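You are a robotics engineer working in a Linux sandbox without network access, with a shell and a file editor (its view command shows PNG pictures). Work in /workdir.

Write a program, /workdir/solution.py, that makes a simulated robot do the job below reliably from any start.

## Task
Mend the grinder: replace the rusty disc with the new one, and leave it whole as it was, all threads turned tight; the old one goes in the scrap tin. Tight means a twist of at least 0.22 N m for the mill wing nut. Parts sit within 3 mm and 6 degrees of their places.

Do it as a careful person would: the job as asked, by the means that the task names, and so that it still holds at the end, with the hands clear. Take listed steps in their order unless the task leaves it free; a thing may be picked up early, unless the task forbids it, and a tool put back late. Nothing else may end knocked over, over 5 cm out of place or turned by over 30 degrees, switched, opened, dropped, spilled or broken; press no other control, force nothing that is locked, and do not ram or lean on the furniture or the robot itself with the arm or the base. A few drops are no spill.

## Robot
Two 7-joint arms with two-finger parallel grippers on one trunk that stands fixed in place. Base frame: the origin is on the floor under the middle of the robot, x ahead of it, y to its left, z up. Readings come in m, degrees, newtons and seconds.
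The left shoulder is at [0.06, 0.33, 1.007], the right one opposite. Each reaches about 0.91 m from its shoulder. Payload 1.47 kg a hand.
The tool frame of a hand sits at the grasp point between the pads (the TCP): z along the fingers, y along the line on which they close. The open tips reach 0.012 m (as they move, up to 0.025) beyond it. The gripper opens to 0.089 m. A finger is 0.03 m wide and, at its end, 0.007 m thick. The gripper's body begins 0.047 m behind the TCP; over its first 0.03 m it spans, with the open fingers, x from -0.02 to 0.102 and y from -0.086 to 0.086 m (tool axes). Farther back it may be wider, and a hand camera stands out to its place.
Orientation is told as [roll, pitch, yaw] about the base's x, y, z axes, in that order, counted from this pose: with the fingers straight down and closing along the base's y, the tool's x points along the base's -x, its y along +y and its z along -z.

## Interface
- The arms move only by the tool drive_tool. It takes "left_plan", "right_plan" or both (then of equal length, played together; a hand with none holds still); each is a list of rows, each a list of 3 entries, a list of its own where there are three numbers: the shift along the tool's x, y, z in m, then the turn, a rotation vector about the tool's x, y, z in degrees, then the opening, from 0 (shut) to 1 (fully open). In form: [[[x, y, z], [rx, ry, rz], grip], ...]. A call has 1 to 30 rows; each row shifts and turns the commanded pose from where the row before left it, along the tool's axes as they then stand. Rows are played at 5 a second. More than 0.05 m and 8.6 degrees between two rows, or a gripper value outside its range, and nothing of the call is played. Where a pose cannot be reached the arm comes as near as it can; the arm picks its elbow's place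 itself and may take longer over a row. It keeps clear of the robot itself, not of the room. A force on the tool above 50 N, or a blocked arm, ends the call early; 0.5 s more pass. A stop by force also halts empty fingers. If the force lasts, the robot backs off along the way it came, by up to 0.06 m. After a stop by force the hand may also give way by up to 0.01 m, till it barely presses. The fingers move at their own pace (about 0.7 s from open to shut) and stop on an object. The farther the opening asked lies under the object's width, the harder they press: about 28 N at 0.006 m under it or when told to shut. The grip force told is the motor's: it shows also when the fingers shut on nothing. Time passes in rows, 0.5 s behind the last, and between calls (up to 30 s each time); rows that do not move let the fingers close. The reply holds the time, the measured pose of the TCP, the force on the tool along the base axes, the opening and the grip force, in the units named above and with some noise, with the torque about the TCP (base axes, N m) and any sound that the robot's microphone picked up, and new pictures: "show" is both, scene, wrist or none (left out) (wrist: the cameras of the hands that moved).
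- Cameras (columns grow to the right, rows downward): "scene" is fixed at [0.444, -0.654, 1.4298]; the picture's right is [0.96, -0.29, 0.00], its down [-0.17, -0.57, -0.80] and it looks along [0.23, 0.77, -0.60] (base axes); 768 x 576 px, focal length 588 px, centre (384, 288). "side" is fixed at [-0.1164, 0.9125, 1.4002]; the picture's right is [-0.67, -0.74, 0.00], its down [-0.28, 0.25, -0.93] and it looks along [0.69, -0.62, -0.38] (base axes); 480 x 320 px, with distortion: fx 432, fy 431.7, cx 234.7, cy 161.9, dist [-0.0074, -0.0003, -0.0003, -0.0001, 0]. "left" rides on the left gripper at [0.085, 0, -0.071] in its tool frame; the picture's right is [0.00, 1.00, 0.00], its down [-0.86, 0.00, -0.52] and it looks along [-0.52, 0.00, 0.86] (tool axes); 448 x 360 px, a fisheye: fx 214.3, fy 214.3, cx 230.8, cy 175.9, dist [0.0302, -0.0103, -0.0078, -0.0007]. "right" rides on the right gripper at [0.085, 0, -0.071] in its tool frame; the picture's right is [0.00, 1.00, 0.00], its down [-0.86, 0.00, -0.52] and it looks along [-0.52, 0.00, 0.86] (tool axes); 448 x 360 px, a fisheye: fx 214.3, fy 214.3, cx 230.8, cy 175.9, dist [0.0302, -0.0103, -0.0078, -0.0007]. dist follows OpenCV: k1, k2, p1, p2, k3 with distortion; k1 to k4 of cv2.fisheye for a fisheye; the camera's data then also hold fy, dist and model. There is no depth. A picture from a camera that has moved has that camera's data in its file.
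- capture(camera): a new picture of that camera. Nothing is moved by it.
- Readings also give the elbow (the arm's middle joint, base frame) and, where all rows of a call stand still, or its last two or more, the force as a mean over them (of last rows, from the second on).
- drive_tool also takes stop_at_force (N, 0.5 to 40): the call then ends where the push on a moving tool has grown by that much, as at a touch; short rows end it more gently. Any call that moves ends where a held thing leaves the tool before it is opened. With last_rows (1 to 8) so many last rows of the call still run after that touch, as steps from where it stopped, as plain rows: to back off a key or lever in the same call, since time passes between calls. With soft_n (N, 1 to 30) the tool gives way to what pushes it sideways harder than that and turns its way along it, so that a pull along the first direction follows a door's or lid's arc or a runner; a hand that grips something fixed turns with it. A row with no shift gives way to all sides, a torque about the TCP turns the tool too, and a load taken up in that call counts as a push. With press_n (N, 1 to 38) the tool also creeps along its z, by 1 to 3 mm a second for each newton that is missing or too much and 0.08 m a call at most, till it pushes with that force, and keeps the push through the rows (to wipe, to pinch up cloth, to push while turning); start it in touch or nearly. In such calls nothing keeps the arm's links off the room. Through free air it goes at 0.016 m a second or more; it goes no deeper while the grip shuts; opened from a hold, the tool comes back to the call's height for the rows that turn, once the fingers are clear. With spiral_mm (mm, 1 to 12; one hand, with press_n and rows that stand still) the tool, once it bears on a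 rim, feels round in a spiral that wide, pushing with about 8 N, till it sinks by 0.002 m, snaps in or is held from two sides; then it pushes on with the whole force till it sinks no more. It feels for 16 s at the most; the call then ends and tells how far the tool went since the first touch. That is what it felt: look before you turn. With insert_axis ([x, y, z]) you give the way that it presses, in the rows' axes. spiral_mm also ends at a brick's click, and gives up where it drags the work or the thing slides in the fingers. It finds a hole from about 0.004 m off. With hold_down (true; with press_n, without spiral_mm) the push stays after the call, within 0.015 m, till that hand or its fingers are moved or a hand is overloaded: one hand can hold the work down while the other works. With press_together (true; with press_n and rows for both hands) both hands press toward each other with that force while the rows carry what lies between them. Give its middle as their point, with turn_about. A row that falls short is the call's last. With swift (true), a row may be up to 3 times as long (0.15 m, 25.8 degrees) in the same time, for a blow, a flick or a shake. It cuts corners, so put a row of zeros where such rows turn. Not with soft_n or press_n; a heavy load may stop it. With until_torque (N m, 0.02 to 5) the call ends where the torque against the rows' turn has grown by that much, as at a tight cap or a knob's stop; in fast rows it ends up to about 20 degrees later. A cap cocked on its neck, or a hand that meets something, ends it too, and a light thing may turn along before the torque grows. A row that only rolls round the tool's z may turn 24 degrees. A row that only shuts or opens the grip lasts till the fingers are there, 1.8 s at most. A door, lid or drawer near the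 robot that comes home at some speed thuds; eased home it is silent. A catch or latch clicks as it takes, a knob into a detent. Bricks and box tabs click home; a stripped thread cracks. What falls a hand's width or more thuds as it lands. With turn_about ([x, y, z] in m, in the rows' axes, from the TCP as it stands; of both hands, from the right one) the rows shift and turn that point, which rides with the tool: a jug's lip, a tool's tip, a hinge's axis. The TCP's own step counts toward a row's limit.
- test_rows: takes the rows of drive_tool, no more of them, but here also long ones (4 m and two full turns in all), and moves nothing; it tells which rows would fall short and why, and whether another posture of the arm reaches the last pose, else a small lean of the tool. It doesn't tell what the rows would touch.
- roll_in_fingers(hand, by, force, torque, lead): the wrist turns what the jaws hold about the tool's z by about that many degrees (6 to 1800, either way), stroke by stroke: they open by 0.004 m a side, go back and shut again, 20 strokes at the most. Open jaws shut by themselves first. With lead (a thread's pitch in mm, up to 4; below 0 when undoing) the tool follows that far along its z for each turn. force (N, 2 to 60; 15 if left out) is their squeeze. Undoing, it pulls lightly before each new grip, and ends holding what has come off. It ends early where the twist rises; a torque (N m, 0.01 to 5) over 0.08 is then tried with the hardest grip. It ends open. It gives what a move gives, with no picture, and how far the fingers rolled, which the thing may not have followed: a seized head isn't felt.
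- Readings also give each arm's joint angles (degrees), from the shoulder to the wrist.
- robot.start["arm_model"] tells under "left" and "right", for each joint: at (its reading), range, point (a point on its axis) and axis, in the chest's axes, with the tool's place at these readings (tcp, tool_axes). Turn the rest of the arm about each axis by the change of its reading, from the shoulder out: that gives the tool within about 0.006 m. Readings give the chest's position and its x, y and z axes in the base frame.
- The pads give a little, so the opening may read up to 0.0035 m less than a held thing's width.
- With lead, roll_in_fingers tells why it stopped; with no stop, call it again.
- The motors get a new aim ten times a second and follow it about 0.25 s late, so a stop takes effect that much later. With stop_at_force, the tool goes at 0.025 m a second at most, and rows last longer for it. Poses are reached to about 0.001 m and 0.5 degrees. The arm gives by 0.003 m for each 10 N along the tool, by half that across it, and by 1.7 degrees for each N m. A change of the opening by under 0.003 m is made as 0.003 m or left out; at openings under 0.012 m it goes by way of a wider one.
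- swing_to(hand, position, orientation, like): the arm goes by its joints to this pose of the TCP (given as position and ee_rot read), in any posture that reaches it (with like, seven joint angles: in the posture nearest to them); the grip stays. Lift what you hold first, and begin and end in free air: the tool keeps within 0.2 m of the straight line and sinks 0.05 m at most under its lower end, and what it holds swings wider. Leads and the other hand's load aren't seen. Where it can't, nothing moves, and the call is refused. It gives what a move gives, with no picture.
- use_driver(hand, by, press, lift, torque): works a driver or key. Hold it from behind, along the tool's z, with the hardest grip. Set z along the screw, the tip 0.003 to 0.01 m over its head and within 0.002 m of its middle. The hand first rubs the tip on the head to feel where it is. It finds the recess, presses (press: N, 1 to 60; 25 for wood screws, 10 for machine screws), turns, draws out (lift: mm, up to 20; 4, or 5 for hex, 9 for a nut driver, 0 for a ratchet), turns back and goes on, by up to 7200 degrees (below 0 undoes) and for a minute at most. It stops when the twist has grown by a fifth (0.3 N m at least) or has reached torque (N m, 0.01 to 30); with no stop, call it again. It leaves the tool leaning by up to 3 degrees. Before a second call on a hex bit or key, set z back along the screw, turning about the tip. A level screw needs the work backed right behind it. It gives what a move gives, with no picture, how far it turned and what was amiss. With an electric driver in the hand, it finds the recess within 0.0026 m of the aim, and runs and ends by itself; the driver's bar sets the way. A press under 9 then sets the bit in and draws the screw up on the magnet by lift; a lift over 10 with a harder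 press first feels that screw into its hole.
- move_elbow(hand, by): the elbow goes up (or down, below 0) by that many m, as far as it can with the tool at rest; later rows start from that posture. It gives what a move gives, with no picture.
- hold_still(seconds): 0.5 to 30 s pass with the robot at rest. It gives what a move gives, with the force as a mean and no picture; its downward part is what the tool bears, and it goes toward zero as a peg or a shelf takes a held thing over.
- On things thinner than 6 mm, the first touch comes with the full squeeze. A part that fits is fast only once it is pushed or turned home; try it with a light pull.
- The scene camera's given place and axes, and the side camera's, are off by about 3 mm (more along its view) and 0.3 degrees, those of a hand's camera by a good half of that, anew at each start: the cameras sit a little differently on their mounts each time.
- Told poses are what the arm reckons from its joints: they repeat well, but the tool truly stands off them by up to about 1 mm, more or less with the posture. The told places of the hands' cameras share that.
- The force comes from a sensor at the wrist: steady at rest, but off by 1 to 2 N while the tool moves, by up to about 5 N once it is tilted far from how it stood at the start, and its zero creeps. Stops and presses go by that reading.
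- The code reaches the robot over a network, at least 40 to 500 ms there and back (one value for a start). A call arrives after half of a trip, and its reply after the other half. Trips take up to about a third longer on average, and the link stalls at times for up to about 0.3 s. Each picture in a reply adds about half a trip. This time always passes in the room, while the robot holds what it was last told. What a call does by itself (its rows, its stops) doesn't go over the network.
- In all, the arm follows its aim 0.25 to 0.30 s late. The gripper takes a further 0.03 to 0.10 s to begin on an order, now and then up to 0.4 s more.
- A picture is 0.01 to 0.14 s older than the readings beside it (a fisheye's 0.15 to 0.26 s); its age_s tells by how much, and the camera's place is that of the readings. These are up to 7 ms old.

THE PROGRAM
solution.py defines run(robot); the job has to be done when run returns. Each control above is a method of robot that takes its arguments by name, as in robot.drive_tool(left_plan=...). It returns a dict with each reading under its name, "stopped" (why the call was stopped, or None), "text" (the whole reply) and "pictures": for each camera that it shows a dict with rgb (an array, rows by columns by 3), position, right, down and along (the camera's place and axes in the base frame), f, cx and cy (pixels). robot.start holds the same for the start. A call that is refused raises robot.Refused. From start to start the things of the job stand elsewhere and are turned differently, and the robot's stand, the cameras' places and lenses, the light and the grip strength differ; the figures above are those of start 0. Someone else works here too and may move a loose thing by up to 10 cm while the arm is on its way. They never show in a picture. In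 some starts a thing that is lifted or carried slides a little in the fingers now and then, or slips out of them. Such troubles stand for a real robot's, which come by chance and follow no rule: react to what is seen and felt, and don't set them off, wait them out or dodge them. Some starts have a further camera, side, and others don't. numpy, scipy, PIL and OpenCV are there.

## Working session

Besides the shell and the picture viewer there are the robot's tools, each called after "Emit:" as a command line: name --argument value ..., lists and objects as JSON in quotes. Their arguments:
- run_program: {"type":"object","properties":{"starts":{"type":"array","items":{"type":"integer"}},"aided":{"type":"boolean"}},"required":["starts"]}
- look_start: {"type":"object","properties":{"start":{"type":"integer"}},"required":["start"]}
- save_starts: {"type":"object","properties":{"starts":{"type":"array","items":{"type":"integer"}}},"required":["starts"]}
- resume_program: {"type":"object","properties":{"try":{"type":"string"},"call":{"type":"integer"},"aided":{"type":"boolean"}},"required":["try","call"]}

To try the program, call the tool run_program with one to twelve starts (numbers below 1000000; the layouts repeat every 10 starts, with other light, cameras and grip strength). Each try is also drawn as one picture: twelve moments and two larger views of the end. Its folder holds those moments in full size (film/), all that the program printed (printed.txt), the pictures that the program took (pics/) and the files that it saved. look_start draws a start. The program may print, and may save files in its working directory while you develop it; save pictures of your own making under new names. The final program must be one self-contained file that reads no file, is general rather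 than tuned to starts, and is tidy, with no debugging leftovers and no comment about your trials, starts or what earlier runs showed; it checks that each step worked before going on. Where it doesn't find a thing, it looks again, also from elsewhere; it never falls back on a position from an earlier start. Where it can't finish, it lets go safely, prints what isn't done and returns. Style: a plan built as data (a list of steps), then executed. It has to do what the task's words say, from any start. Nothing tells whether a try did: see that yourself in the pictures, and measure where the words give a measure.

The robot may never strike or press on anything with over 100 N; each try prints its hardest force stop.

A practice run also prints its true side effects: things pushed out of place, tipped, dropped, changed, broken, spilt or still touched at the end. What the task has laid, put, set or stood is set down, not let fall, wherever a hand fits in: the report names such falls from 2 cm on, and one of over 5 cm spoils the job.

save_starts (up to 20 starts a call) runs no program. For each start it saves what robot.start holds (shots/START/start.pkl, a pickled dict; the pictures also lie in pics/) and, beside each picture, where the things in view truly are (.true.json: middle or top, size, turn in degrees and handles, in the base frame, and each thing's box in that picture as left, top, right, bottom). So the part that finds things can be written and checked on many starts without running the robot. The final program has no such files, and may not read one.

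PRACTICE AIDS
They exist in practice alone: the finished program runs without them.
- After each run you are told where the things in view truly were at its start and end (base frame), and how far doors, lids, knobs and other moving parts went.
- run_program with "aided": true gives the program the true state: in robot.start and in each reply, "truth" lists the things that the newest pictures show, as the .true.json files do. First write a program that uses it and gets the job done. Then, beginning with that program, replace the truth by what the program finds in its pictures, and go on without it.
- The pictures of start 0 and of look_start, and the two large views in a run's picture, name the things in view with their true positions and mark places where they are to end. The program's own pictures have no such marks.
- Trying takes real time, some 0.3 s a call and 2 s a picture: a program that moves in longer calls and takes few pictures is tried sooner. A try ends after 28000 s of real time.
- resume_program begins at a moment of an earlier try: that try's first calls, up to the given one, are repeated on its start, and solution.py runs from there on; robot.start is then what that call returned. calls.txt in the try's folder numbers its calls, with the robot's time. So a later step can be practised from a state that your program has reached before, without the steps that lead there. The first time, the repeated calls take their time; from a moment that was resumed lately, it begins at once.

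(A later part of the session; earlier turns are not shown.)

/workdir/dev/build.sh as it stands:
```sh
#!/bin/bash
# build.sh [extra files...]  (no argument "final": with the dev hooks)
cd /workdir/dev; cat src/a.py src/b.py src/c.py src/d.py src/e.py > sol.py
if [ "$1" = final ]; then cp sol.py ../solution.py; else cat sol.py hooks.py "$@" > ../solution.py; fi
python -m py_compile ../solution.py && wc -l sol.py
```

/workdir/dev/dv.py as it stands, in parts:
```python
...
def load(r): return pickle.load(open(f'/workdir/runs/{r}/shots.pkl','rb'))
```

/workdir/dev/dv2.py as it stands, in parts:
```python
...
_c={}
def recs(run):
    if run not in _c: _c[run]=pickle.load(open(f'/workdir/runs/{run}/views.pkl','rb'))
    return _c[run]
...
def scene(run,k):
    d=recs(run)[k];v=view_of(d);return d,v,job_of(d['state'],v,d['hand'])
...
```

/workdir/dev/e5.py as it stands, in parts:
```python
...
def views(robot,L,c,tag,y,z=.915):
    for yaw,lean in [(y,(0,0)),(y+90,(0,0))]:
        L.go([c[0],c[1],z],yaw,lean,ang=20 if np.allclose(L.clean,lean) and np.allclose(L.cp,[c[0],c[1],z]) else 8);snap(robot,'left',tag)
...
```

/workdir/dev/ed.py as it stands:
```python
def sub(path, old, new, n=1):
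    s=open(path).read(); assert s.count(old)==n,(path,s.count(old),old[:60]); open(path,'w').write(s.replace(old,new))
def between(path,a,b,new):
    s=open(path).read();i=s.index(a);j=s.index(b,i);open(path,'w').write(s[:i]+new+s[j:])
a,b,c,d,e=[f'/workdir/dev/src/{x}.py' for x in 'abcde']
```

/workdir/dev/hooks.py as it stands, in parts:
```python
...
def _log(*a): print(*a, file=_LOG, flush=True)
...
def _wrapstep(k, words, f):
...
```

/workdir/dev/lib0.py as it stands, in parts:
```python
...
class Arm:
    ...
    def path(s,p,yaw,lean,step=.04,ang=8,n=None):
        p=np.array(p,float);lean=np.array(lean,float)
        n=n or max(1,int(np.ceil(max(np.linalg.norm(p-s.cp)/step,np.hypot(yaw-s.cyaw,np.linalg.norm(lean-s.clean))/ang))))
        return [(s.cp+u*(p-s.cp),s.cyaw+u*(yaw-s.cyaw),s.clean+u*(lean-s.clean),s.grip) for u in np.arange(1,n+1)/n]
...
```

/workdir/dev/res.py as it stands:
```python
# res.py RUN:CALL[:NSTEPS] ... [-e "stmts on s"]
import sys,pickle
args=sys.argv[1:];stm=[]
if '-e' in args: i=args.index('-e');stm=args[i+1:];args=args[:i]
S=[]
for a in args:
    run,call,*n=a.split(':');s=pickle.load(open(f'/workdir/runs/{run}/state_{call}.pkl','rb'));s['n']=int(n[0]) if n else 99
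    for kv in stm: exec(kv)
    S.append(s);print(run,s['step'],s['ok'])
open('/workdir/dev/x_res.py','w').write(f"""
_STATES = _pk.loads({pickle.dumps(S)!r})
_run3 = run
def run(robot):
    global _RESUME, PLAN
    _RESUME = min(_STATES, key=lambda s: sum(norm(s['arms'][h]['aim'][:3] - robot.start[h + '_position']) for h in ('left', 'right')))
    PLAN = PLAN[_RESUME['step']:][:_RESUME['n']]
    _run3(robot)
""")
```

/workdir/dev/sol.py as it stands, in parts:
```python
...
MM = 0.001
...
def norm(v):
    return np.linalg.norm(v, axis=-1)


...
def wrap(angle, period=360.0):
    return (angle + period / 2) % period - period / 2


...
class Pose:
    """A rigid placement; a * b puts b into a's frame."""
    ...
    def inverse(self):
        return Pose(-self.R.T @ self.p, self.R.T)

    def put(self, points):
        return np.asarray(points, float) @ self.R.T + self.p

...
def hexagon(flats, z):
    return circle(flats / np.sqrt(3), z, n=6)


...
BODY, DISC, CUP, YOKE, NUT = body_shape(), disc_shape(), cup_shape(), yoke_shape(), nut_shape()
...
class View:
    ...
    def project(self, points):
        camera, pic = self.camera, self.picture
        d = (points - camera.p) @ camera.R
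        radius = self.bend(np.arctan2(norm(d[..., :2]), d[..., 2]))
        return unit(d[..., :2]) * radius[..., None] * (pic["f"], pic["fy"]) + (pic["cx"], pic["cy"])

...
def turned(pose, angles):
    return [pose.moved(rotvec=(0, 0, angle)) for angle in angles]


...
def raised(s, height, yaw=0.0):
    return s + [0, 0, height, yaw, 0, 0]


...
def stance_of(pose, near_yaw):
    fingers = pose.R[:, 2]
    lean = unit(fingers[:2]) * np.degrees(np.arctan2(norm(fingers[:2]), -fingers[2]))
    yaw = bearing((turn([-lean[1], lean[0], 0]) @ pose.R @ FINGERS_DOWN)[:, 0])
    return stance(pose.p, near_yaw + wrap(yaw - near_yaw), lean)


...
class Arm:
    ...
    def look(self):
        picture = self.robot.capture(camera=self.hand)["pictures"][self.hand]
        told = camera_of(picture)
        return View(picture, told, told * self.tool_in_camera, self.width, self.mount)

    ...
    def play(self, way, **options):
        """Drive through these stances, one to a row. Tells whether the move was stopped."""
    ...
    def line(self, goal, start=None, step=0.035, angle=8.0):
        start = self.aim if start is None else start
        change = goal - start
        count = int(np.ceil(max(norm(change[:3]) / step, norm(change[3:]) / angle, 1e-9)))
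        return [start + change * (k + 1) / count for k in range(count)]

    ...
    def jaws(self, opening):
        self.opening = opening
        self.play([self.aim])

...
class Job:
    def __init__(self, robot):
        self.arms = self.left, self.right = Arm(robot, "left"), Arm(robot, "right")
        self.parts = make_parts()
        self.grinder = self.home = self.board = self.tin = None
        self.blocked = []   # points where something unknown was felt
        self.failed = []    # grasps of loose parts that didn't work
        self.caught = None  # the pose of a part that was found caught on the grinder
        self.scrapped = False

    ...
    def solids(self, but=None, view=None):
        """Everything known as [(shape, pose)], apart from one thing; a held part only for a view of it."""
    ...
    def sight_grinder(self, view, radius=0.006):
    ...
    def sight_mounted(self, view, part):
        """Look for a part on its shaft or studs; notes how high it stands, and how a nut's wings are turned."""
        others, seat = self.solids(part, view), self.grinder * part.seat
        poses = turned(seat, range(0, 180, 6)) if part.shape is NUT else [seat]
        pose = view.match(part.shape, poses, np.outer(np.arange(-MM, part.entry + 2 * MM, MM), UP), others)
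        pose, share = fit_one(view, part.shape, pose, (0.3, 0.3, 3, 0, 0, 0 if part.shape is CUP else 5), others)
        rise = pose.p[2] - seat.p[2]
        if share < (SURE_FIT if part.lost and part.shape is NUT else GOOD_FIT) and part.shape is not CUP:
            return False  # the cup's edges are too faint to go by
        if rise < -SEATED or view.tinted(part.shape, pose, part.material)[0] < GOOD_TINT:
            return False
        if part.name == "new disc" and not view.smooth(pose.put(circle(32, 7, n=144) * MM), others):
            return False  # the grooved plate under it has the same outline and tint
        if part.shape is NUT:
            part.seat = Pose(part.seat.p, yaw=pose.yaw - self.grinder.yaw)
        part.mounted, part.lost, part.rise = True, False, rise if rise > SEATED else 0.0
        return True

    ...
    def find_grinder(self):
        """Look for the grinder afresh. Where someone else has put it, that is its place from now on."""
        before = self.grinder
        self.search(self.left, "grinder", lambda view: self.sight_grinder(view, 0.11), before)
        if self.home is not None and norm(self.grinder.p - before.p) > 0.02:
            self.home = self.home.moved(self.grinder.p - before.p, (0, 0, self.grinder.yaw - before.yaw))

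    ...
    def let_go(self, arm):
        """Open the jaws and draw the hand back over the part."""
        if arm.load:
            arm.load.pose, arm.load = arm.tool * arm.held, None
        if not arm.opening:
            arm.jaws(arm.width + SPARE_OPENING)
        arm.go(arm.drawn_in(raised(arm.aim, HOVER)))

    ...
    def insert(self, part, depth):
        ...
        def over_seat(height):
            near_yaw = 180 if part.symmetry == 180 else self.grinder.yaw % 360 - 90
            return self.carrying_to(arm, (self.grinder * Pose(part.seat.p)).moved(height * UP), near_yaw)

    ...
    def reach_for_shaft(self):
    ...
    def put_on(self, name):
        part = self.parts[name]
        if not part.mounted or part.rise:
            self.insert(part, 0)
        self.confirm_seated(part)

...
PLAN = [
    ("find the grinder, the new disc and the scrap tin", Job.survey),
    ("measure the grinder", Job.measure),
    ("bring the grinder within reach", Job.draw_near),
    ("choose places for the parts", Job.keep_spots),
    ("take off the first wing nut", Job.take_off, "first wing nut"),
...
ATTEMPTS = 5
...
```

Emit:
run_program --starts '[140,141,142,143,144,145,146,147,148,149]'

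```text
start 140: the program ran to its end; ended at 819 s after 429 calls; force stops 0; side effects: none; picture: runs/047_start140/film.png
truly, at the start (base frame, m): spare corn grinder middle [0.694, 0.257, 0.801], turned -51.0 degrees; fixed grinding ring middle [0.708, 0.268, 0.804], turned -51.0 degrees; new disc middle [0.628, 0.059, 0.74], turned 76.0 degrees; brass thrust cup middle [0.708, 0.268, 0.838], turned -51.0 degrees; red mill yoke middle [0.708, 0.268, 0.865], turned -51.0 degrees; mill wing nut middle [0.667, 0.319, 0.867], turned -51.0 degrees; mill wing nut middle [0.749, 0.216, 0.867], turned -51.0 degrees; rusty disc middle [0.708, 0.268, 0.819], turned -51.0 degrees; scrap tin top [0.72, -0.203, 0.734], turned -92.0 degrees
truly, at the end (base frame, m): spare corn grinder middle [0.689, 0.258, 0.801], turned -49.0 degrees; fixed grinding ring middle [0.702, 0.269, 0.804], turned -45.0 degrees; new disc middle [0.702, 0.269, 0.819], turned 131.0 degrees; brass thrust cup middle [0.703, 0.268, 0.838], turned 7.0 degrees; red mill yoke middle [0.703, 0.269, 0.865], turned -49.0 degrees; mill wing nut middle [0.659, 0.319, 0.867], turned -71.0 degrees; mill wing nut middle [0.746, 0.219, 0.867], turned -71.0 degrees; rusty disc middle [0.714, -0.2, 0.744], turned -79.0 degrees; scrap tin top [0.72, -0.203, 0.734], turned -92.0 degrees
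take off the rusty disc: the rusty disc slipped out of the fingers
screw the second wing nut tight: the second wing nut slipped out of the fingers
The grinder is mended and the rusty disc lies in the scrap tin.

start 141: the program ran to its end; ended at 844 s after 427 calls; force stops 0; side effects: none; picture: runs/047_start141/film.png
truly, at the start (base frame, m): spare corn grinder middle [0.711, 0.262, 0.801], turned -85.0 degrees; fixed grinding ring middle [0.728, 0.264, 0.804], turned -85.0 degrees; new disc middle [0.671, 0.034, 0.74], turned -174.0 degrees; brass thrust cup middle [0.728, 0.264, 0.838], turned -85.0 degrees; red mill yoke middle [0.728, 0.264, 0.865], turned -85.0 degrees; mill wing nut middle [0.722, 0.329, 0.867], turned -85.0 degrees; mill wing nut middle [0.734, 0.198, 0.867], turned -85.0 degrees; rusty disc middle [0.728, 0.264, 0.819], turned -85.0 degrees; scrap tin top [0.682, -0.128, 0.734], turned 149.0 degrees
truly, at the end (base frame, m): spare corn grinder middle [0.71, 0.262, 0.801], turned -85.0 degrees; fixed grinding ring middle [0.727, 0.264, 0.804], turned -85.0 degrees; new disc middle [0.727, 0.264, 0.819], turned -146.0 degrees; brass thrust cup middle [0.728, 0.263, 0.838], turned -69.0 degrees; red mill yoke middle [0.728, 0.263, 0.865], turned -86.0 degrees; mill wing nut middle [0.722, 0.33, 0.867], turned -109.0 degrees; mill wing nut middle [0.733, 0.198, 0.867], turned -108.0 degrees; rusty disc middle [0.678, -0.127, 0.744], turned -72.0 degrees; scrap tin top [0.682, -0.128, 0.734], turned 149.0 degrees
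screw the second wing nut tight: the second wing nut slipped out of the fingers
put the rusty disc in the scrap tin: the rusty disc slipped out of the fingers
The grinder is mended and the rusty disc lies in the scrap tin.

start 142: the program ran to its end; ended at 709 s after 404 calls; force stops 0; side effects: none; picture: runs/047_start142/film.png
truly, at the start (base frame, m): spare corn grinder middle [0.702, 0.37, 0.801], turned -134.0 degrees; fixed grinding ring middle [0.715, 0.358, 0.804], turned -134.0 degrees; new disc middle [0.747, 0.114, 0.74], turned 61.0 degrees; brass thrust cup middle [0.715, 0.358, 0.838], turned -134.0 degrees; red mill yoke middle [0.715, 0.358, 0.865], turned -134.0 degrees; mill wing nut middle [0.76, 0.406, 0.867], turned -134.0 degrees; mill wing nut middle [0.669, 0.31, 0.867], turned -134.0 degrees; rusty disc middle [0.715, 0.358, 0.819], turned -134.0 degrees; scrap tin top [0.765, -0.104, 0.734], turned -89.0 degrees
truly, at the end (base frame, m): spare corn grinder middle [0.688, 0.367, 0.801], turned -134.0 degrees; fixed grinding ring middle [0.701, 0.355, 0.804], turned -134.0 degrees; new disc middle [0.7, 0.355, 0.819], turned 46.0 degrees; brass thrust cup middle [0.701, 0.355, 0.838], turned -177.0 degrees; red mill yoke middle [0.702, 0.355, 0.865], turned 46.0 degrees; mill wing nut middle [0.746, 0.403, 0.867], turned 19.0 degrees; mill wing nut middle [0.655, 0.308, 0.867], turned 21.0 degrees; rusty disc middle [0.76, -0.102, 0.744], turned 168.0 degrees; scrap tin top [0.765, -0.104, 0.734], turned -89.0 degrees
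The grinder is mended and the rusty disc lies in the scrap tin.

start 143: the program ran to its end; ended at 787 s after 418 calls; force stops 0; side effects: none; picture: runs/047_start143/film.png
truly, at the start (base frame, m): spare corn grinder middle [0.723, 0.168, 0.801], turned -64.0 degrees; fixed grinding ring middle [0.738, 0.176, 0.804], turned -64.0 degrees; new disc middle [0.578, -0.026, 0.74], turned 106.0 degrees; brass thrust cup middle [0.738, 0.176, 0.838], turned -64.0 degrees; red mill yoke middle [0.738, 0.176, 0.865], turned -64.0 degrees; mill wing nut middle [0.709, 0.235, 0.867], turned -64.0 degrees; mill wing nut middle [0.768, 0.117, 0.867], turned -64.0 degrees; rusty disc middle [0.738, 0.176, 0.819], turned -64.0 degrees; scrap tin top [0.703, -0.248, 0.734], turned -92.0 degrees
truly, at the end (base frame, m): spare corn grinder middle [0.723, 0.168, 0.801], turned -64.0 degrees; fixed grinding ring middle [0.739, 0.176, 0.804], turned -64.0 degrees; new disc middle [0.739, 0.175, 0.819], turned 176.0 degrees; brass thrust cup middle [0.74, 0.175, 0.838], turned -24.0 degrees; red mill yoke middle [0.739, 0.175, 0.865], turned -64.0 degrees; mill wing nut middle [0.71, 0.235, 0.867], turned -90.0 degrees; mill wing nut middle [0.768, 0.116, 0.867], turned -90.0 degrees; rusty disc middle [0.697, -0.245, 0.744], turned -22.0 degrees; scrap tin top [0.703, -0.248, 0.734], turned -92.0 degrees
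The grinder is mended and the rusty disc lies in the scrap tin.

start 144: the program ran to its end; ended at 820 s after 420 calls; force stops 0; side effects: none; picture: runs/047_start144/film.png
truly, at the start (base frame, m): spare corn grinder middle [0.701, 0.199, 0.801], turned -114.0 degrees; fixed grinding ring middle [0.718, 0.192, 0.804], turned -114.0 degrees; new disc middle [0.619, -0.052, 0.74], turned -179.0 degrees; brass thrust cup middle [0.718, 0.192, 0.838], turned -114.0 degrees; red mill yoke middle [0.718, 0.192, 0.865], turned -114.0 degrees; mill wing nut middle [0.744, 0.253, 0.867], turned -114.0 degrees; mill wing nut middle [0.691, 0.132, 0.867], turned -114.0 degrees; rusty disc middle [0.718, 0.192, 0.819], turned -114.0 degrees; scrap tin top [0.741, -0.302, 0.734], turned -90.0 degrees
truly, at the end (base frame, m): spare corn grinder middle [0.7, 0.2, 0.801], turned -113.0 degrees; fixed grinding ring middle [0.717, 0.193, 0.804], turned -112.0 degrees; new disc middle [0.715, 0.194, 0.819], turned -174.0 degrees; brass thrust cup middle [0.716, 0.193, 0.838], turned -128.0 degrees; red mill yoke middle [0.715, 0.192, 0.865], turned 67.0 degrees; mill wing nut middle [0.742, 0.254, 0.867], turned 41.0 degrees; mill wing nut middle [0.69, 0.133, 0.867], turned -140.0 degrees; rusty disc middle [0.739, -0.3, 0.744], turned -87.0 degrees; scrap tin top [0.741, -0.302, 0.734], turned -90.0 degrees
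The grinder is mended and the rusty disc lies in the scrap tin.

start 145: the program ran to its end; ended at 866 s after 413 calls; force stops 0; side effects: none; picture: runs/047_start145/film.png
truly, at the start (base frame, m): spare corn grinder middle [0.726, 0.387, 0.801], turned -76.0 degrees; fixed grinding ring middle [0.743, 0.392, 0.804], turned -76.0 degrees; new disc middle [0.584, 0.177, 0.74], turned -142.0 degrees; brass thrust cup middle [0.743, 0.392, 0.838], turned -76.0 degrees; red mill yoke middle [0.743, 0.392, 0.865], turned -76.0 degrees; mill wing nut middle [0.727, 0.456, 0.867], turned -76.0 degrees; mill wing nut middle [0.759, 0.328, 0.867], turned -76.0 degrees; rusty disc middle [0.743, 0.392, 0.819], turned -76.0 degrees; scrap tin top [0.712, 0.009, 0.734], turned -94.0 degrees
truly, at the end (base frame, m): spare corn grinder middle [0.717, 0.385, 0.801], turned -77.0 degrees; fixed grinding ring middle [0.734, 0.389, 0.804], turned -77.0 degrees; new disc middle [0.734, 0.389, 0.819], turned -137.0 degrees; brass thrust cup middle [0.734, 0.389, 0.838], turned -83.0 degrees; red mill yoke middle [0.735, 0.388, 0.865], turned -77.0 degrees; mill wing nut middle [0.72, 0.453, 0.867], turned -103.0 degrees; mill wing nut middle [0.748, 0.325, 0.867], turned -103.0 degrees; rusty disc middle [0.707, 0.011, 0.744], turned -116.0 degrees; scrap tin top [0.712, 0.009, 0.734], turned -94.0 degrees
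screw the first wing nut tight: the first wing nut lay askew in the fingers
The grinder is mended and the rusty disc lies in the scrap tin.

start 146: the program ran to its end; ended at 834 s after 427 calls; force stops 0; side effects: none; picture: runs/047_start146/film.png
truly, at the start (base frame, m): spare corn grinder middle [0.704, 0.237, 0.801], turned -111.0 degrees; fixed grinding ring middle [0.72, 0.231, 0.804], turned -111.0 degrees; new disc middle [0.744, 0.036, 0.74], turned 157.0 degrees; brass thrust cup middle [0.72, 0.231, 0.838], turned -111.0 degrees; red mill yoke middle [0.72, 0.231, 0.865], turned -111.0 degrees; mill wing nut middle [0.744, 0.293, 0.867], turned -111.0 degrees; mill wing nut middle [0.696, 0.17, 0.867], turned -111.0 degrees; rusty disc middle [0.72, 0.231, 0.819], turned -111.0 degrees; scrap tin top [0.723, -0.183, 0.734], turned -89.0 degrees
truly, at the end (base frame, m): spare corn grinder middle [0.707, 0.235, 0.801], turned -108.0 degrees; fixed grinding ring middle [0.723, 0.229, 0.804], turned -109.0 degrees; new disc middle [0.724, 0.229, 0.819], turned -168.0 degrees; brass thrust cup middle [0.724, 0.228, 0.838], turned -9.0 degrees; red mill yoke middle [0.724, 0.23, 0.865], turned -108.0 degrees; mill wing nut middle [0.744, 0.292, 0.867], turned 45.0 degrees; mill wing nut middle [0.702, 0.167, 0.867], turned 45.0 degrees; rusty disc middle [0.717, -0.182, 0.744], turned -137.0 degrees; scrap tin top [0.724, -0.183, 0.734], turned -89.0 degrees
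The grinder is mended and the rusty disc lies in the scrap tin.

start 147: the program ran to its end; ended at 909 s after 446 calls; force stops 0; side effects: none; picture: runs/047_start147/film.png
truly, at the start (base frame, m): spare corn grinder middle [0.728, 0.316, 0.801], turned -113.0 degrees; fixed grinding ring middle [0.744, 0.31, 0.804], turned -113.0 degrees; new disc middle [0.612, -0.011, 0.74], turned 27.0 degrees; brass thrust cup middle [0.744, 0.31, 0.838], turned -113.0 degrees; red mill yoke middle [0.744, 0.31, 0.865], turned -113.0 degrees; mill wing nut middle [0.77, 0.37, 0.867], turned -113.0 degrees; mill wing nut middle [0.717, 0.249, 0.867], turned -113.0 degrees; rusty disc middle [0.744, 0.31, 0.819], turned -113.0 degrees; scrap tin top [0.767, -0.143, 0.734], turned -85.0 degrees
truly, at the end (base frame, m): spare corn grinder middle [0.723, 0.315, 0.801], turned -114.0 degrees; fixed grinding ring middle [0.739, 0.308, 0.804], turned -115.0 degrees; new disc middle [0.739, 0.309, 0.819], turned 66.0 degrees; brass thrust cup middle [0.739, 0.308, 0.838], turned -124.0 degrees; red mill yoke middle [0.74, 0.308, 0.865], turned -114.0 degrees; mill wing nut middle [0.765, 0.369, 0.867], turned 41.0 degrees; mill wing nut middle [0.713, 0.248, 0.867], turned 42.0 degrees; rusty disc middle [0.764, -0.142, 0.744], turned -135.0 degrees; scrap tin top [0.767, -0.143, 0.734], turned -85.0 degrees
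put the rusty disc in the scrap tin: the rusty disc slipped out of the fingers
put the rusty disc in the scrap tin: the rusty disc slipped out of the fingers
The grinder is mended and the rusty disc lies in the scrap tin.

start 148: the program ran to its end; ended at 849 s after 417 calls; force stops 0; side effects: none; picture: runs/047_start148/film.png
truly, at the start (base frame, m): spare corn grinder middle [0.707, 0.141, 0.801], turned -95.0 degrees; fixed grinding ring middle [0.725, 0.139, 0.804], turned -95.0 degrees; new disc middle [0.715, -0.042, 0.74], turned 176.0 degrees; brass thrust cup middle [0.725, 0.139, 0.838], turned -95.0 degrees; red mill yoke middle [0.725, 0.139, 0.865], turned -95.0 degrees; mill wing nut middle [0.731, 0.205, 0.867], turned -95.0 degrees; mill wing nut middle [0.719, 0.073, 0.867], turned -95.0 degrees; rusty disc middle [0.725, 0.139, 0.819], turned -95.0 degrees; scrap tin top [0.734, -0.172, 0.734], turned -92.0 degrees; scrap tin middle [0.734, -0.172, 0.741], turned -92.0 degrees
truly, at the end (base frame, m): spare corn grinder middle [0.706, 0.141, 0.801], turned -96.0 degrees; fixed grinding ring middle [0.724, 0.139, 0.804], turned -96.0 degrees; new disc middle [0.724, 0.14, 0.819], turned -155.0 degrees; brass thrust cup middle [0.724, 0.14, 0.838], turned -82.0 degrees; red mill yoke middle [0.723, 0.14, 0.865], turned 84.0 degrees; mill wing nut middle [0.73, 0.205, 0.867], turned 63.0 degrees; mill wing nut middle [0.717, 0.074, 0.867], turned 62.0 degrees; rusty disc middle [0.726, -0.174, 0.744], turned -77.0 degrees; scrap tin top [0.734, -0.172, 0.734], turned -92.0 degrees
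The grinder is mended and the rusty disc lies in the scrap tin.

start 149: the program ran to its end; ended at 713 s after 412 calls; force stops 0; side effects: none; picture: runs/047_start149/film.png
truly, at the start (base frame, m): spare corn grinder middle [0.727, 0.278, 0.801], turned -68.0 degrees; fixed grinding ring middle [0.744, 0.285, 0.804], turned -68.0 degrees; new disc middle [0.576, 0.098, 0.74], turned 75.0 degrees; brass thrust cup middle [0.744, 0.285, 0.838], turned -68.0 degrees; red mill yoke middle [0.744, 0.285, 0.865], turned -68.0 degrees; mill wing nut middle [0.719, 0.346, 0.867], turned -68.0 degrees; mill wing nut middle [0.768, 0.223, 0.867], turned -68.0 degrees; rusty disc middle [0.744, 0.285, 0.819], turned -68.0 degrees; scrap tin top [0.711, -0.015, 0.734], turned -7.0 degrees; scrap tin middle [0.711, -0.015, 0.741], turned -7.0 degrees
truly, at the end (base frame, m): spare corn grinder middle [0.724, 0.279, 0.801], turned -69.0 degrees; fixed grinding ring middle [0.74, 0.285, 0.804], turned -69.0 degrees; new disc middle [0.74, 0.285, 0.819], turned 111.0 degrees; brass thrust cup middle [0.739, 0.285, 0.838], turned -34.0 degrees; red mill yoke middle [0.74, 0.285, 0.865], turned -69.0 degrees; mill wing nut middle [0.716, 0.347, 0.867], turned -92.0 degrees; mill wing nut middle [0.764, 0.224, 0.867], turned -92.0 degrees; rusty disc middle [0.704, -0.012, 0.744], turned -118.0 degrees; scrap tin top [0.711, -0.015, 0.734], turned -7.0 degrees
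The grinder is mended and the rusty disc lies in the scrap tin.
```

```bash
cd /workdir/dev; ls ../runs/047_start140 ../runs/047_start140/film; cat > ends.py <<'EOF'
import sys,glob
from PIL import Image, ImageDraw
runs=sorted(glob.glob(f'/workdir/runs/{sys.argv[1]}_start*'));W,H=384,330
m=Image.new('RGB',(W*4,H*((len(runs)+3)//4)))
for i,r in enumerate(runs):
    f=sorted(glob.glob(r+'/film/*'));f=[x for x in f if x.endswith(('png','jpg'))]
    im=Image.open(f[int(sys.argv[2]) if len(sys.argv)>2 else -1]).convert('RGB');w,h=im.size
    im=im.crop((int(w*.2),int(h*.12),int(w*.9),int(h*.92))).resize((W,H));ImageDraw.Draw(im).text((4,4),r[-8:],fill='yellow');m.paste(im,(W*(i%4),H*(i//4)))
m.save('m.png')
EOF
python ends.py 047
```

```text
../runs/047_start140:
calls.txt
film
film.png
pics
printed.txt
solution.py

../runs/047_start140/film:
00_0s.png
01_36s.png
02_61s.png
03_99s.png
04_129s.png
05_189s.png
06_241s.png
07_338s.png
08_433s.png
09_599s.png
10_706s.png
11_819s.png
```

View /workdir/dev/m.png

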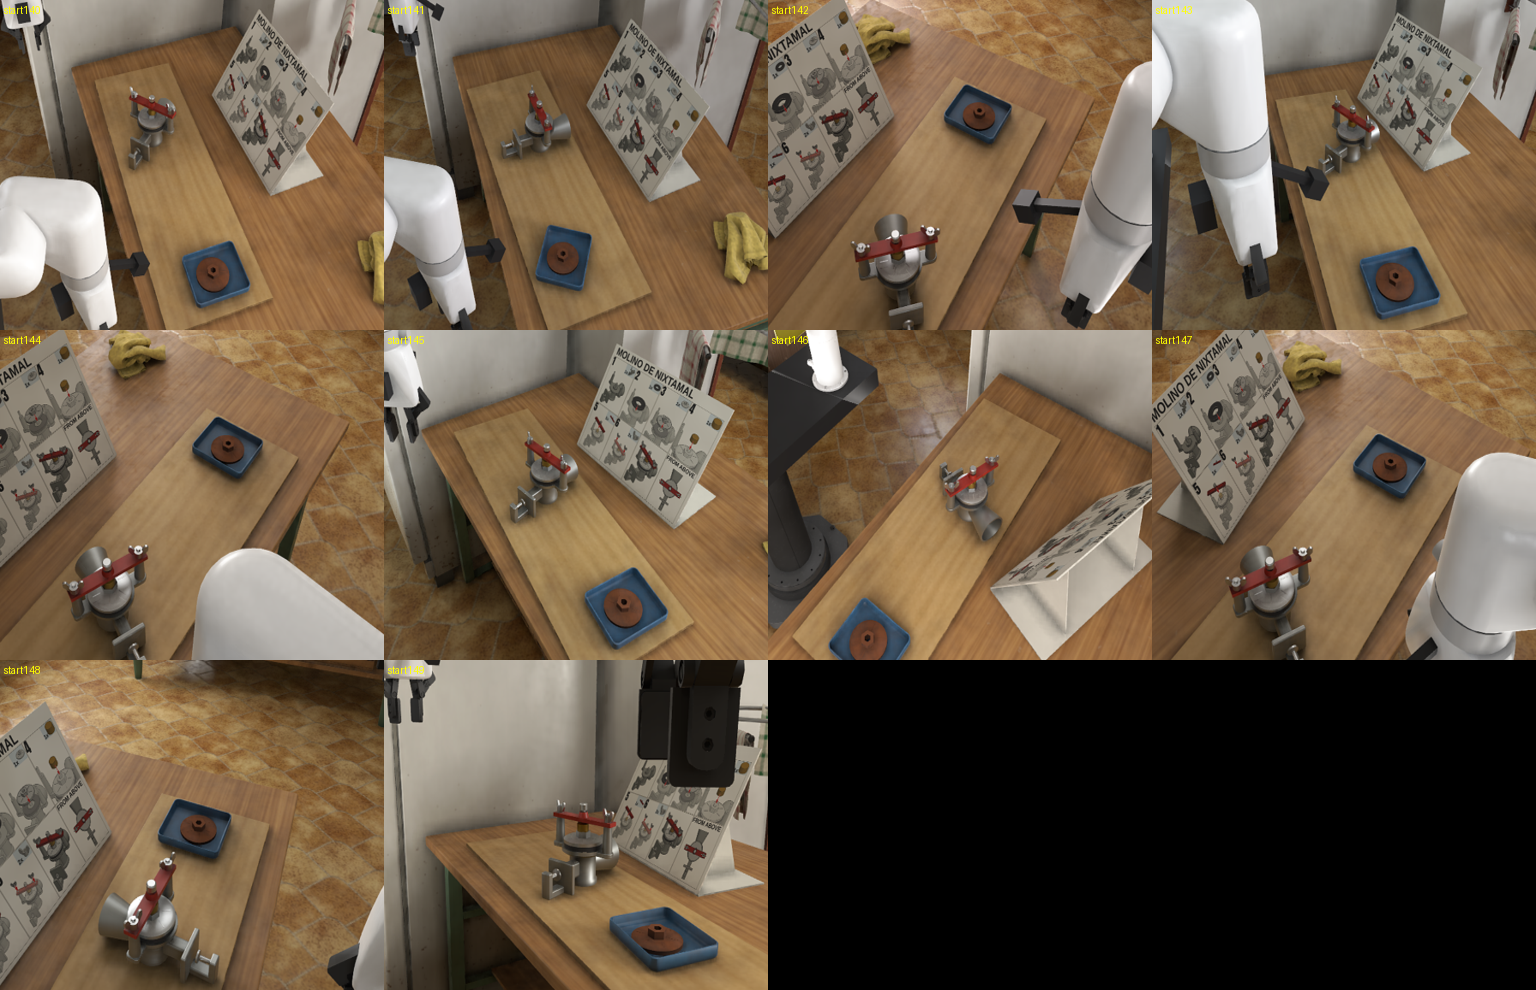

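```bash
cd /workdir/dev; cat > t50.py <<'EOF'
import pickle,glob,numpy as np,os
for r in sorted(glob.glob('../runs/*/views.pkl')):
    if int(os.path.basename(os.path.dirname(r))[:3])<14: continue
    try: V=pickle.load(open(r,'rb'))
    except Exception as e: continue
    out=[];last=0;lastd=0
    for k,d in enumerate(V):
        T={t['name']:t for t in (d.get('truth') or [])}
        g=next((t for n,t in T.items() if 'spare corn' in n),None);f=next((t for n,t in T.items() if 'fixed grinding' in n),None)
        if g and f:
            e=(f['yaw']-g['yaw']+180)%360-180
            if abs(e-last)>=2: out.append(f"{k}:{d['who'][:22]}:{e:.0f}");last=e
    if out: print(r[8:20],out[:8])
EOF
python t50.py
```

```text
022_start129 ['50:slide_grinder<make_roo:-2']
036_start135 ['1:slide_grinder<slide_aw:-3', '6:confirm_seated<put_on<:0']
041_start133 ['54:slide_grinder<slide_aw:-2']
```

View /workdir/runs/047_start140/film.png

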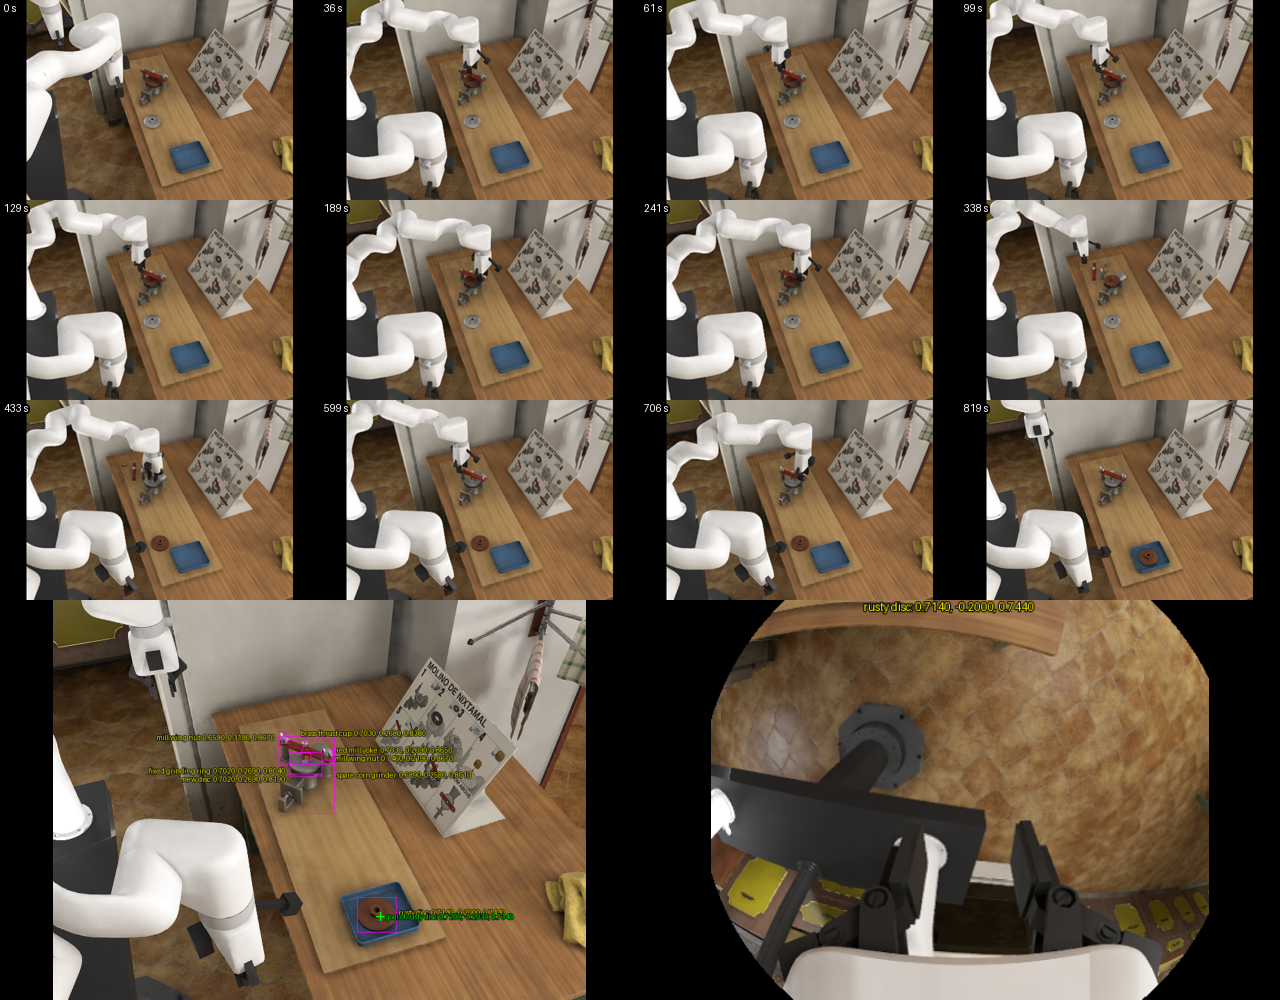

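```bash
cd /workdir/dev; cat > p17.py <<'EOF'
from ed import *
sub(e, """            near_yaw = 180 if part.symmetry == 180 else self.grinder.yaw % 360 - 90
""", """            near_yaw = 180 if part.shape is NUT else self.grinder.yaw % 360 - 90
            if part.shape is YOKE:  # the same way round as it was, if the wrist turns so far
                near_yaw = np.clip(stance_of(self.grinder * arm.held.inverse(), 180)[3], 130, 230)
""")
EOF
python p17.py; cat > x_shaft.py <<'EOF'

def _tr(job, tag):
    job.left.robot.capture(camera='scene')
    _log(tag, [(t['name'][:10], t.get('yaw')) for t in _S['truth'] if any(w in t['name'] for w in ('corn gr', 'ring', 'disc'))])
_once = []
def _shaft(job):
    arm = job.left
    if not _once:
        _once.append(1); _tr(job, 'BEFORE')
        s = job.reach_for_shaft(); arm.jaws(0)
        arm.play(arm.line(raised(arm.aim, 0, 24), angle=3), until_torque=0.5); _tr(job, 'TURNED')
        job.let_go(arm); job.sight_grinder(arm.look()); job.find_grinder()
    job.put_on('new disc'); _tr(job, 'ON')
PLAN[9] = ('shaft', _wrapstep(9, 'shaft', _shaft)); ATTEMPTS = 2
EOF
ls ../runs/045_start130/state*; tail -1 ../runs/045_start130/calls.txt; python res.py 045_start130:48:5 && ./build.sh x_shaft.py x_res.py
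```

```text
../runs/045_start130/state_48.pkl
../runs/045_start130/state_8.pkl
322 644.1 s capture
045_start130 7 True
1724 sol.py
```

Emit:
resume_program --try "045_start130" --call 322 --aided true

```text
start 130: the program ran to its end; ended at 701 s after 39 calls; force stops 0; side effects: none; picture: runs/048_start130/film.png
truly, at the start (base frame, m): spare corn grinder middle [0.694, 0.257, 0.801], turned -51.0 degrees; fixed grinding ring middle [0.708, 0.268, 0.804], turned -51.0 degrees; new disc middle [0.628, 0.059, 0.74], turned 76.0 degrees; brass thrust cup middle [0.708, 0.268, 0.838], turned -51.0 degrees; red mill yoke middle [0.708, 0.268, 0.865], turned -51.0 degrees; mill wing nut middle [0.667, 0.319, 0.867], turned -51.0 degrees; mill wing nut middle [0.749, 0.216, 0.867], turned -51.0 degrees; rusty disc middle [0.708, 0.268, 0.819], turned -51.0 degrees; scrap tin top [0.72, -0.203, 0.734], turned -92.0 degrees
truly, at the end (base frame, m): spare corn grinder middle [0.631, 0.3, 0.801], turned -34.0 degrees; fixed grinding ring middle [0.642, 0.315, 0.804], turned -35.0 degrees; new disc middle [0.628, 0.059, 0.74], turned 76.0 degrees; brass thrust cup middle [0.699, 0.552, 0.738], turned -61.0 degrees; red mill yoke middle [0.623, 0.506, 0.747], turned 77.0 degrees; mill wing nut middle [0.708, 0.438, 0.741], turned 10.0 degrees; mill wing nut middle [0.729, 0.499, 0.741], turned 44.0 degrees; rusty disc middle [0.641, 0.315, 0.819], turned -50.0 degrees; scrap tin top [0.72, -0.203, 0.734], turned -92.0 degrees
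take off the thrust cup: the thrust cup slipped out of the fingers
take off the rusty disc: the fingers missed the rusty disc
take off the rusty disc: the fingers missed the rusty disc
Not done: take off the rusty disc; shaft; put on the thrust cup; put on the yoke
```

```bash
cd /workdir/dev; grep -v "^    fit" ../runs/048_start130/log.txt | sed 's/play<//; s/ e\[[^]]*\]\[[^]]*\]//' | grep "===\|!!!\|BEFORE\|TURNED\|^ON\|insert\|take n\|shaft\| run" | grep -v LOOK | cut -c1-190 | head -70
```

```text
=== take off the thrust cup (t=0, call 0)
5 655s l jaws<take n1 [641.2 313.5 858.7] y175 F[0.3 0.2 0.1] T0.00 w26.0 j29 
6 656s l feel<take n3 [641.7 313.1 870.5] y175 F[-0.1 0.1 -0.3] T0.00 w26.0 j29 
!!! Setback the thrust cup slipped out of the fingers
=== take off the thrust cup (t=663, call 11)
16 672s l jaws<take n1 [703.7 547.3 758.5] y147 F[0.3 0.1 0.3] T0.00 w25.6 j-4 
17 673s l feel<take n2 [703.8 546.7 763.3] y147 F[-0.1 0.3 -0.2] T0.00 w25.6 j-4 
=== take off the rusty disc (t=680, call 24)
29 688s l jaws<take n1 [640.9 313.7 846.4] y175 F[-0.1 1.1 0.8] T0.11 w31.2 j27 
!!! Setback the fingers missed the rusty disc
=== take off the rusty disc (t=690, call 31)
36 695s l jaws<take n1 [641.0 313.7 846.8] y175 F[1.8 1.8 0.2] T-0.01 w31.2 j27 
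!!! Setback the fingers missed the rusty disc
```

```bash
cd /workdir/dev; cat dv2.py; cat > t51.py <<'EOF'
from dv2 import *
from PIL import Image
run='048_start130';R=recs(run);ims=[]
for k,d in enumerate(R):
    if d['n']>=24:
        d['state']['job'].setdefault('scrapped',False);d,v,j=scene(run,k);c=v.project(j.grinder.put([0,0,.1]));print(k,d['who'],c)
        im=d['picture']['rgb'];x,y=c.astype(int);S=9
        big=cv2.resize(im[y-36:y+36,x-36:x+36],None,fx=S,fy=S,interpolation=cv2.INTER_CUBIC);ims.append(big.copy())
        for h in (hexagon(12,105),hexagon(28,100)):
            p=(v.project(j.grinder.put(h*MM))-(x-36,y-36)+.5)*S;cv2.polylines(big,[p.astype(np.int32)],True,(0,255,0),1)
        ims.append(big);break
Image.fromarray(np.hstack(ims)).save('m.png')
EOF
python t51.py
```

```text
from sol import *
import pickle,sys
from cam import tile,gam
np.set_printoptions(suppress=True,linewidth=200,precision=2)
SH=dict(B=BODY,D=DISC,C=CUP,Y=YOKE,N=NUT,T=TIN,L=LYING_NUT,U=UPTURNED_NUT)
_c={}
def recs(run):
    if run not in _c: _c[run]=pickle.load(open(f'/workdir/runs/{run}/views.pkl','rb'))
    return _c[run]
def view_of(d): return View(d['picture'],Pose(*d['told']),Pose(*d['tool']),d['width'],d['mount'].copy())
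def _dec(j, v): return (Pose(v[1], v[2]) if v[0] == 'Pose' else j.parts[v[1]]) if isinstance(v, tuple) and v and isinstance(v[0], str) else v
class R: Refused=Exception
_start=pickle.load(open('/workdir/shots/0/start.pkl','rb'))
def job_of(s,view=None,hand='left'):
    r=R();r.start=_start;j=Job(r)
    for o, d in [(j, s['job'])] + [(j.parts[n], d) for n, d in s['parts'].items()] + [(getattr(j, n), d) for n, d in s['arms'].items()]:
        for k, v in d.items(): setattr(o, k, _dec(j, v))
    for a in j.arms: a.tool=pose_of(a.aim);a.now=a.aim.copy()
    if view: getattr(j,hand).tool=view.tool
    return j
def scene(run,k):
    d=recs(run)[k];v=view_of(d);return d,v,job_of(d['state'],v,d['hand'])
def overlay(v,solids,sc=3,size=None,centre=None,others=(),dots=True):
    im=cv2.resize(gam(v.picture['rgb'],.75),None,fx=sc,fy=sc,interpolation=cv2.INTER_CUBIC)
    for k,(s,at) in enumerate(solids if dots else []):
        i,n=v.edges(s,at,[*solids[:k],*solids[k+1:],*others])
        if not len(i): continue
        px=v.project(at.put(s.edges[i,:3]));g,st=v.nearest_edge(px,n,2);ok=(norm(g-px)<1)&(st>5)
        for q,o in zip(px,ok): cv2.circle(im,(int((q[0]+.5)*sc*4-2),int((q[1]+.5)*sc*4-2)),4,(0,255,0) if o else (255,0,255),-1,cv2.LINE_AA,2)
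    if size:
        c=v.project(solids[0][1].put(solids[0][0].points)).mean(0) if centre is None else np.array(centre)
        im=cv2.getRectSubPix(im,(int(size[0]),int(size[1])),tuple(map(float,c*sc)))
    return im
def show(items,nc=3,sc=5,size=(400,400),fi=0,dots=True):
    ims=[]
    for run,k in items:
        d=recs(run)[k];v=view_of(d);f=d['fits'][fi]
        im=overlay(v,[(SH[f[0]],Pose(f[2],f[3]))],sc,size,dots=dots);cv2.putText(im,f'{run[-2:]}:{k} {f[4]:.2f}',(5,20),0,.6,(255,255,0),2);ims.append(im)
    tile(ims,nc)
4 set_down<take_off<run [545.34 121.26]Traceback (most recent call last):
  File "/workdir/dev/t51.py", line 8, in <module>
    big=cv2.resize(im[y-36:y+36,x-36:x+36],None,fx=S,fy=S,interpolation=cv2.INTER_CUBIC);ims.append(big.copy())
cv2.error: OpenCV(4.12.0) /io/opencv/modules/imgproc/src/resize.cpp:4208: error: (-215:Assertion failed) !ssize.empty() in function 'resize'
```

```bash
cd /workdir/dev; sed -i "s/if d\['n'\]>=24:/if d['n']>=25 and d['who'].startswith('reach'):/" t51.py; python t51.py
```

```text
5 reach_for<pick<take_off_old_disc [226.74 192.5 ]
```

View /workdir/dev/m.png

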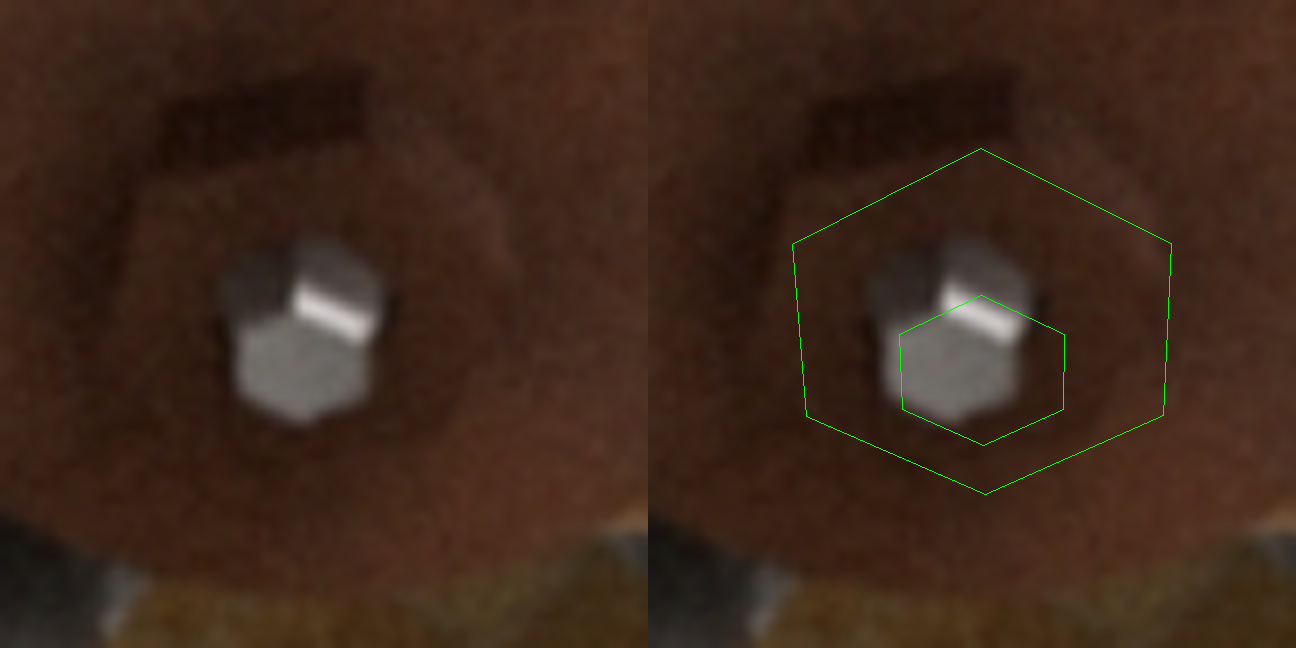

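```bash
cd /workdir/dev; cat > p18.py <<'EOF'
from ed import *
sub(e, '''        """Look for a part on its shaft or studs; notes how high it stands, and how a nut's wings are turned."""
        others, seat = self.solids(part, view), self.grinder * part.seat
        poses = turned(seat, range(0, 180, 6)) if part.shape is NUT else [seat]
''', '''        """Look for a part on its shaft or studs; notes how high it stands, and how a nut or a disc is turned."""
        others, seat, turns = self.solids(part, view), self.grinder * part.seat, part.shape in (NUT, DISC)
        poses = turned(seat, range(0, part.symmetry, 6)) if turns else [seat]
''')
sub(e, '''        if part.shape is NUT:
            part.seat = Pose(''', '''        if turns:
            part.seat = Pose(''')
EOF
python p18.py; ./build.sh; cat > t52.py <<'EOF'
from dv2 import *
import dv2,os,sys,collections
E=collections.defaultdict(list)
for run in sorted(os.listdir('../runs'))[int(sys.argv[1])::2]:
    if int(run[:3])<14 or not os.path.exists(f'../runs/{run}/views.pkl'): continue
    try: R=recs(run)
    except Exception: continue
    for k,d in enumerate(R):
        if not d.get('truth') or not d['who'].startswith(('reach_for','confirm','slide_gr')) or d['hand']!='left': continue
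        P=d['state']['parts']
        if 'yoke' not in P or P['yoke']['mounted']: continue
        for name in ('rusty disc','new disc'):
            if not P[name]['mounted']: continue
            T=[t for t in d['truth'] if t['name']==name]
            if not T or norm(np.array(T[0]['centre'][:2])-d['tool'][0][:2])>.03: continue
            d['state']['job'].setdefault('scrapped',False)
            try: d_,v,j=scene(run,k)
            except Exception as x: continue
            part=j.parts[name]
            if not j.sight_grinder(v) and not j.sight_grinder(v,.04): continue
            ok=j.sight_mounted(v,part);e=wrap((j.grinder*part.seat).yaw-T[0]['yaw'],60)
            E[name,P['thrust cup']['mounted']].append(e if ok else np.nan)
            if not ok or abs(e)>3: print(run,k,d['who'][:30],name,'cup',P['thrust cup']['mounted'],ok,round(e,1),flush=True)
    dv2._c.pop(run)
for k,e in E.items(): e=np.abs(e);print(k,len(e),'unseen',np.isnan(e).sum(),np.nanpercentile(e,[50,90,100]))
EOF
(timeout 560 python t52.py 0 > o0.txt 2>&1 &  timeout 560 python t52.py 1 > o1.txt 2>&1; wait); cat o0.txt o1.txt
```

```text
1724 sol.py
014_start77 22 reach_for<pick<take_off rusty disc cup True True 5.1
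022_start129 22 reach_for<pick<take_off rusty disc cup True True -12.4
032_start125 2 reach_for<slide_grinder<slide_ rusty disc cup False True 3.9
033_start133 17 reach_for<pick<take_off rusty disc cup True True 6.0
033_start135 17 reach_for<pick<take_off rusty disc cup True True -18.6
033_start139 27 reach_for<slide_grinder<slide_ rusty disc cup True True 29.8
033_start139 28 slide_grinder<slide_away_from< rusty disc cup True False -5.8
033_start139 41 reach_for<slide_grinder<slide_ rusty disc cup True True 25.2
043_start130 3 reach_for<slide_grinder<slide_ rusty disc cup True True -11.5
048_start130 0 reach_for<pick<take_off rusty disc cup True True 3.8
('rusty disc', True) 28 unseen 1 [ 0.46 14.84 29.84]
('rusty disc', False) 16 unseen 0 [0.74 2.23 3.93]
('new disc', False) 13 unseen 0 [0.9  1.2  2.66]
('new disc', True) 10 unseen 0 [0.82 1.93 2.13]
019_start80 19 reach_for<pick<take_off rusty disc cup True True 5.1
019_start84 18 reach_for<pick<take_off rusty disc cup True True 5.6
020_start90 17 reach_for<pick<take_off rusty disc cup True True 11.9
020_start90 29 confirm_seated<put_on<run new disc cup False True 5.7
022_start120 21 reach_for<pick<take_off rusty disc cup True True 6.3
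022_start120 24 reach_for<pick<take_off_old_di rusty disc cup False True 5.7
033_start130 17 reach_for<pick<take_off rusty disc cup True True 5.5
033_start134 16 reach_for<pick<take_off rusty disc cup True True 11.3
('rusty disc', True) 45 unseen 0 [ 0.36  5.33 11.93]
('rusty disc', False) 13 unseen 0 [0.52 0.77 5.74]
('new disc', False) 12 unseen 0 [0.73 1.12 5.7 ]
('new disc', True) 7 unseen 0 [0.64 1.06 1.58]
```

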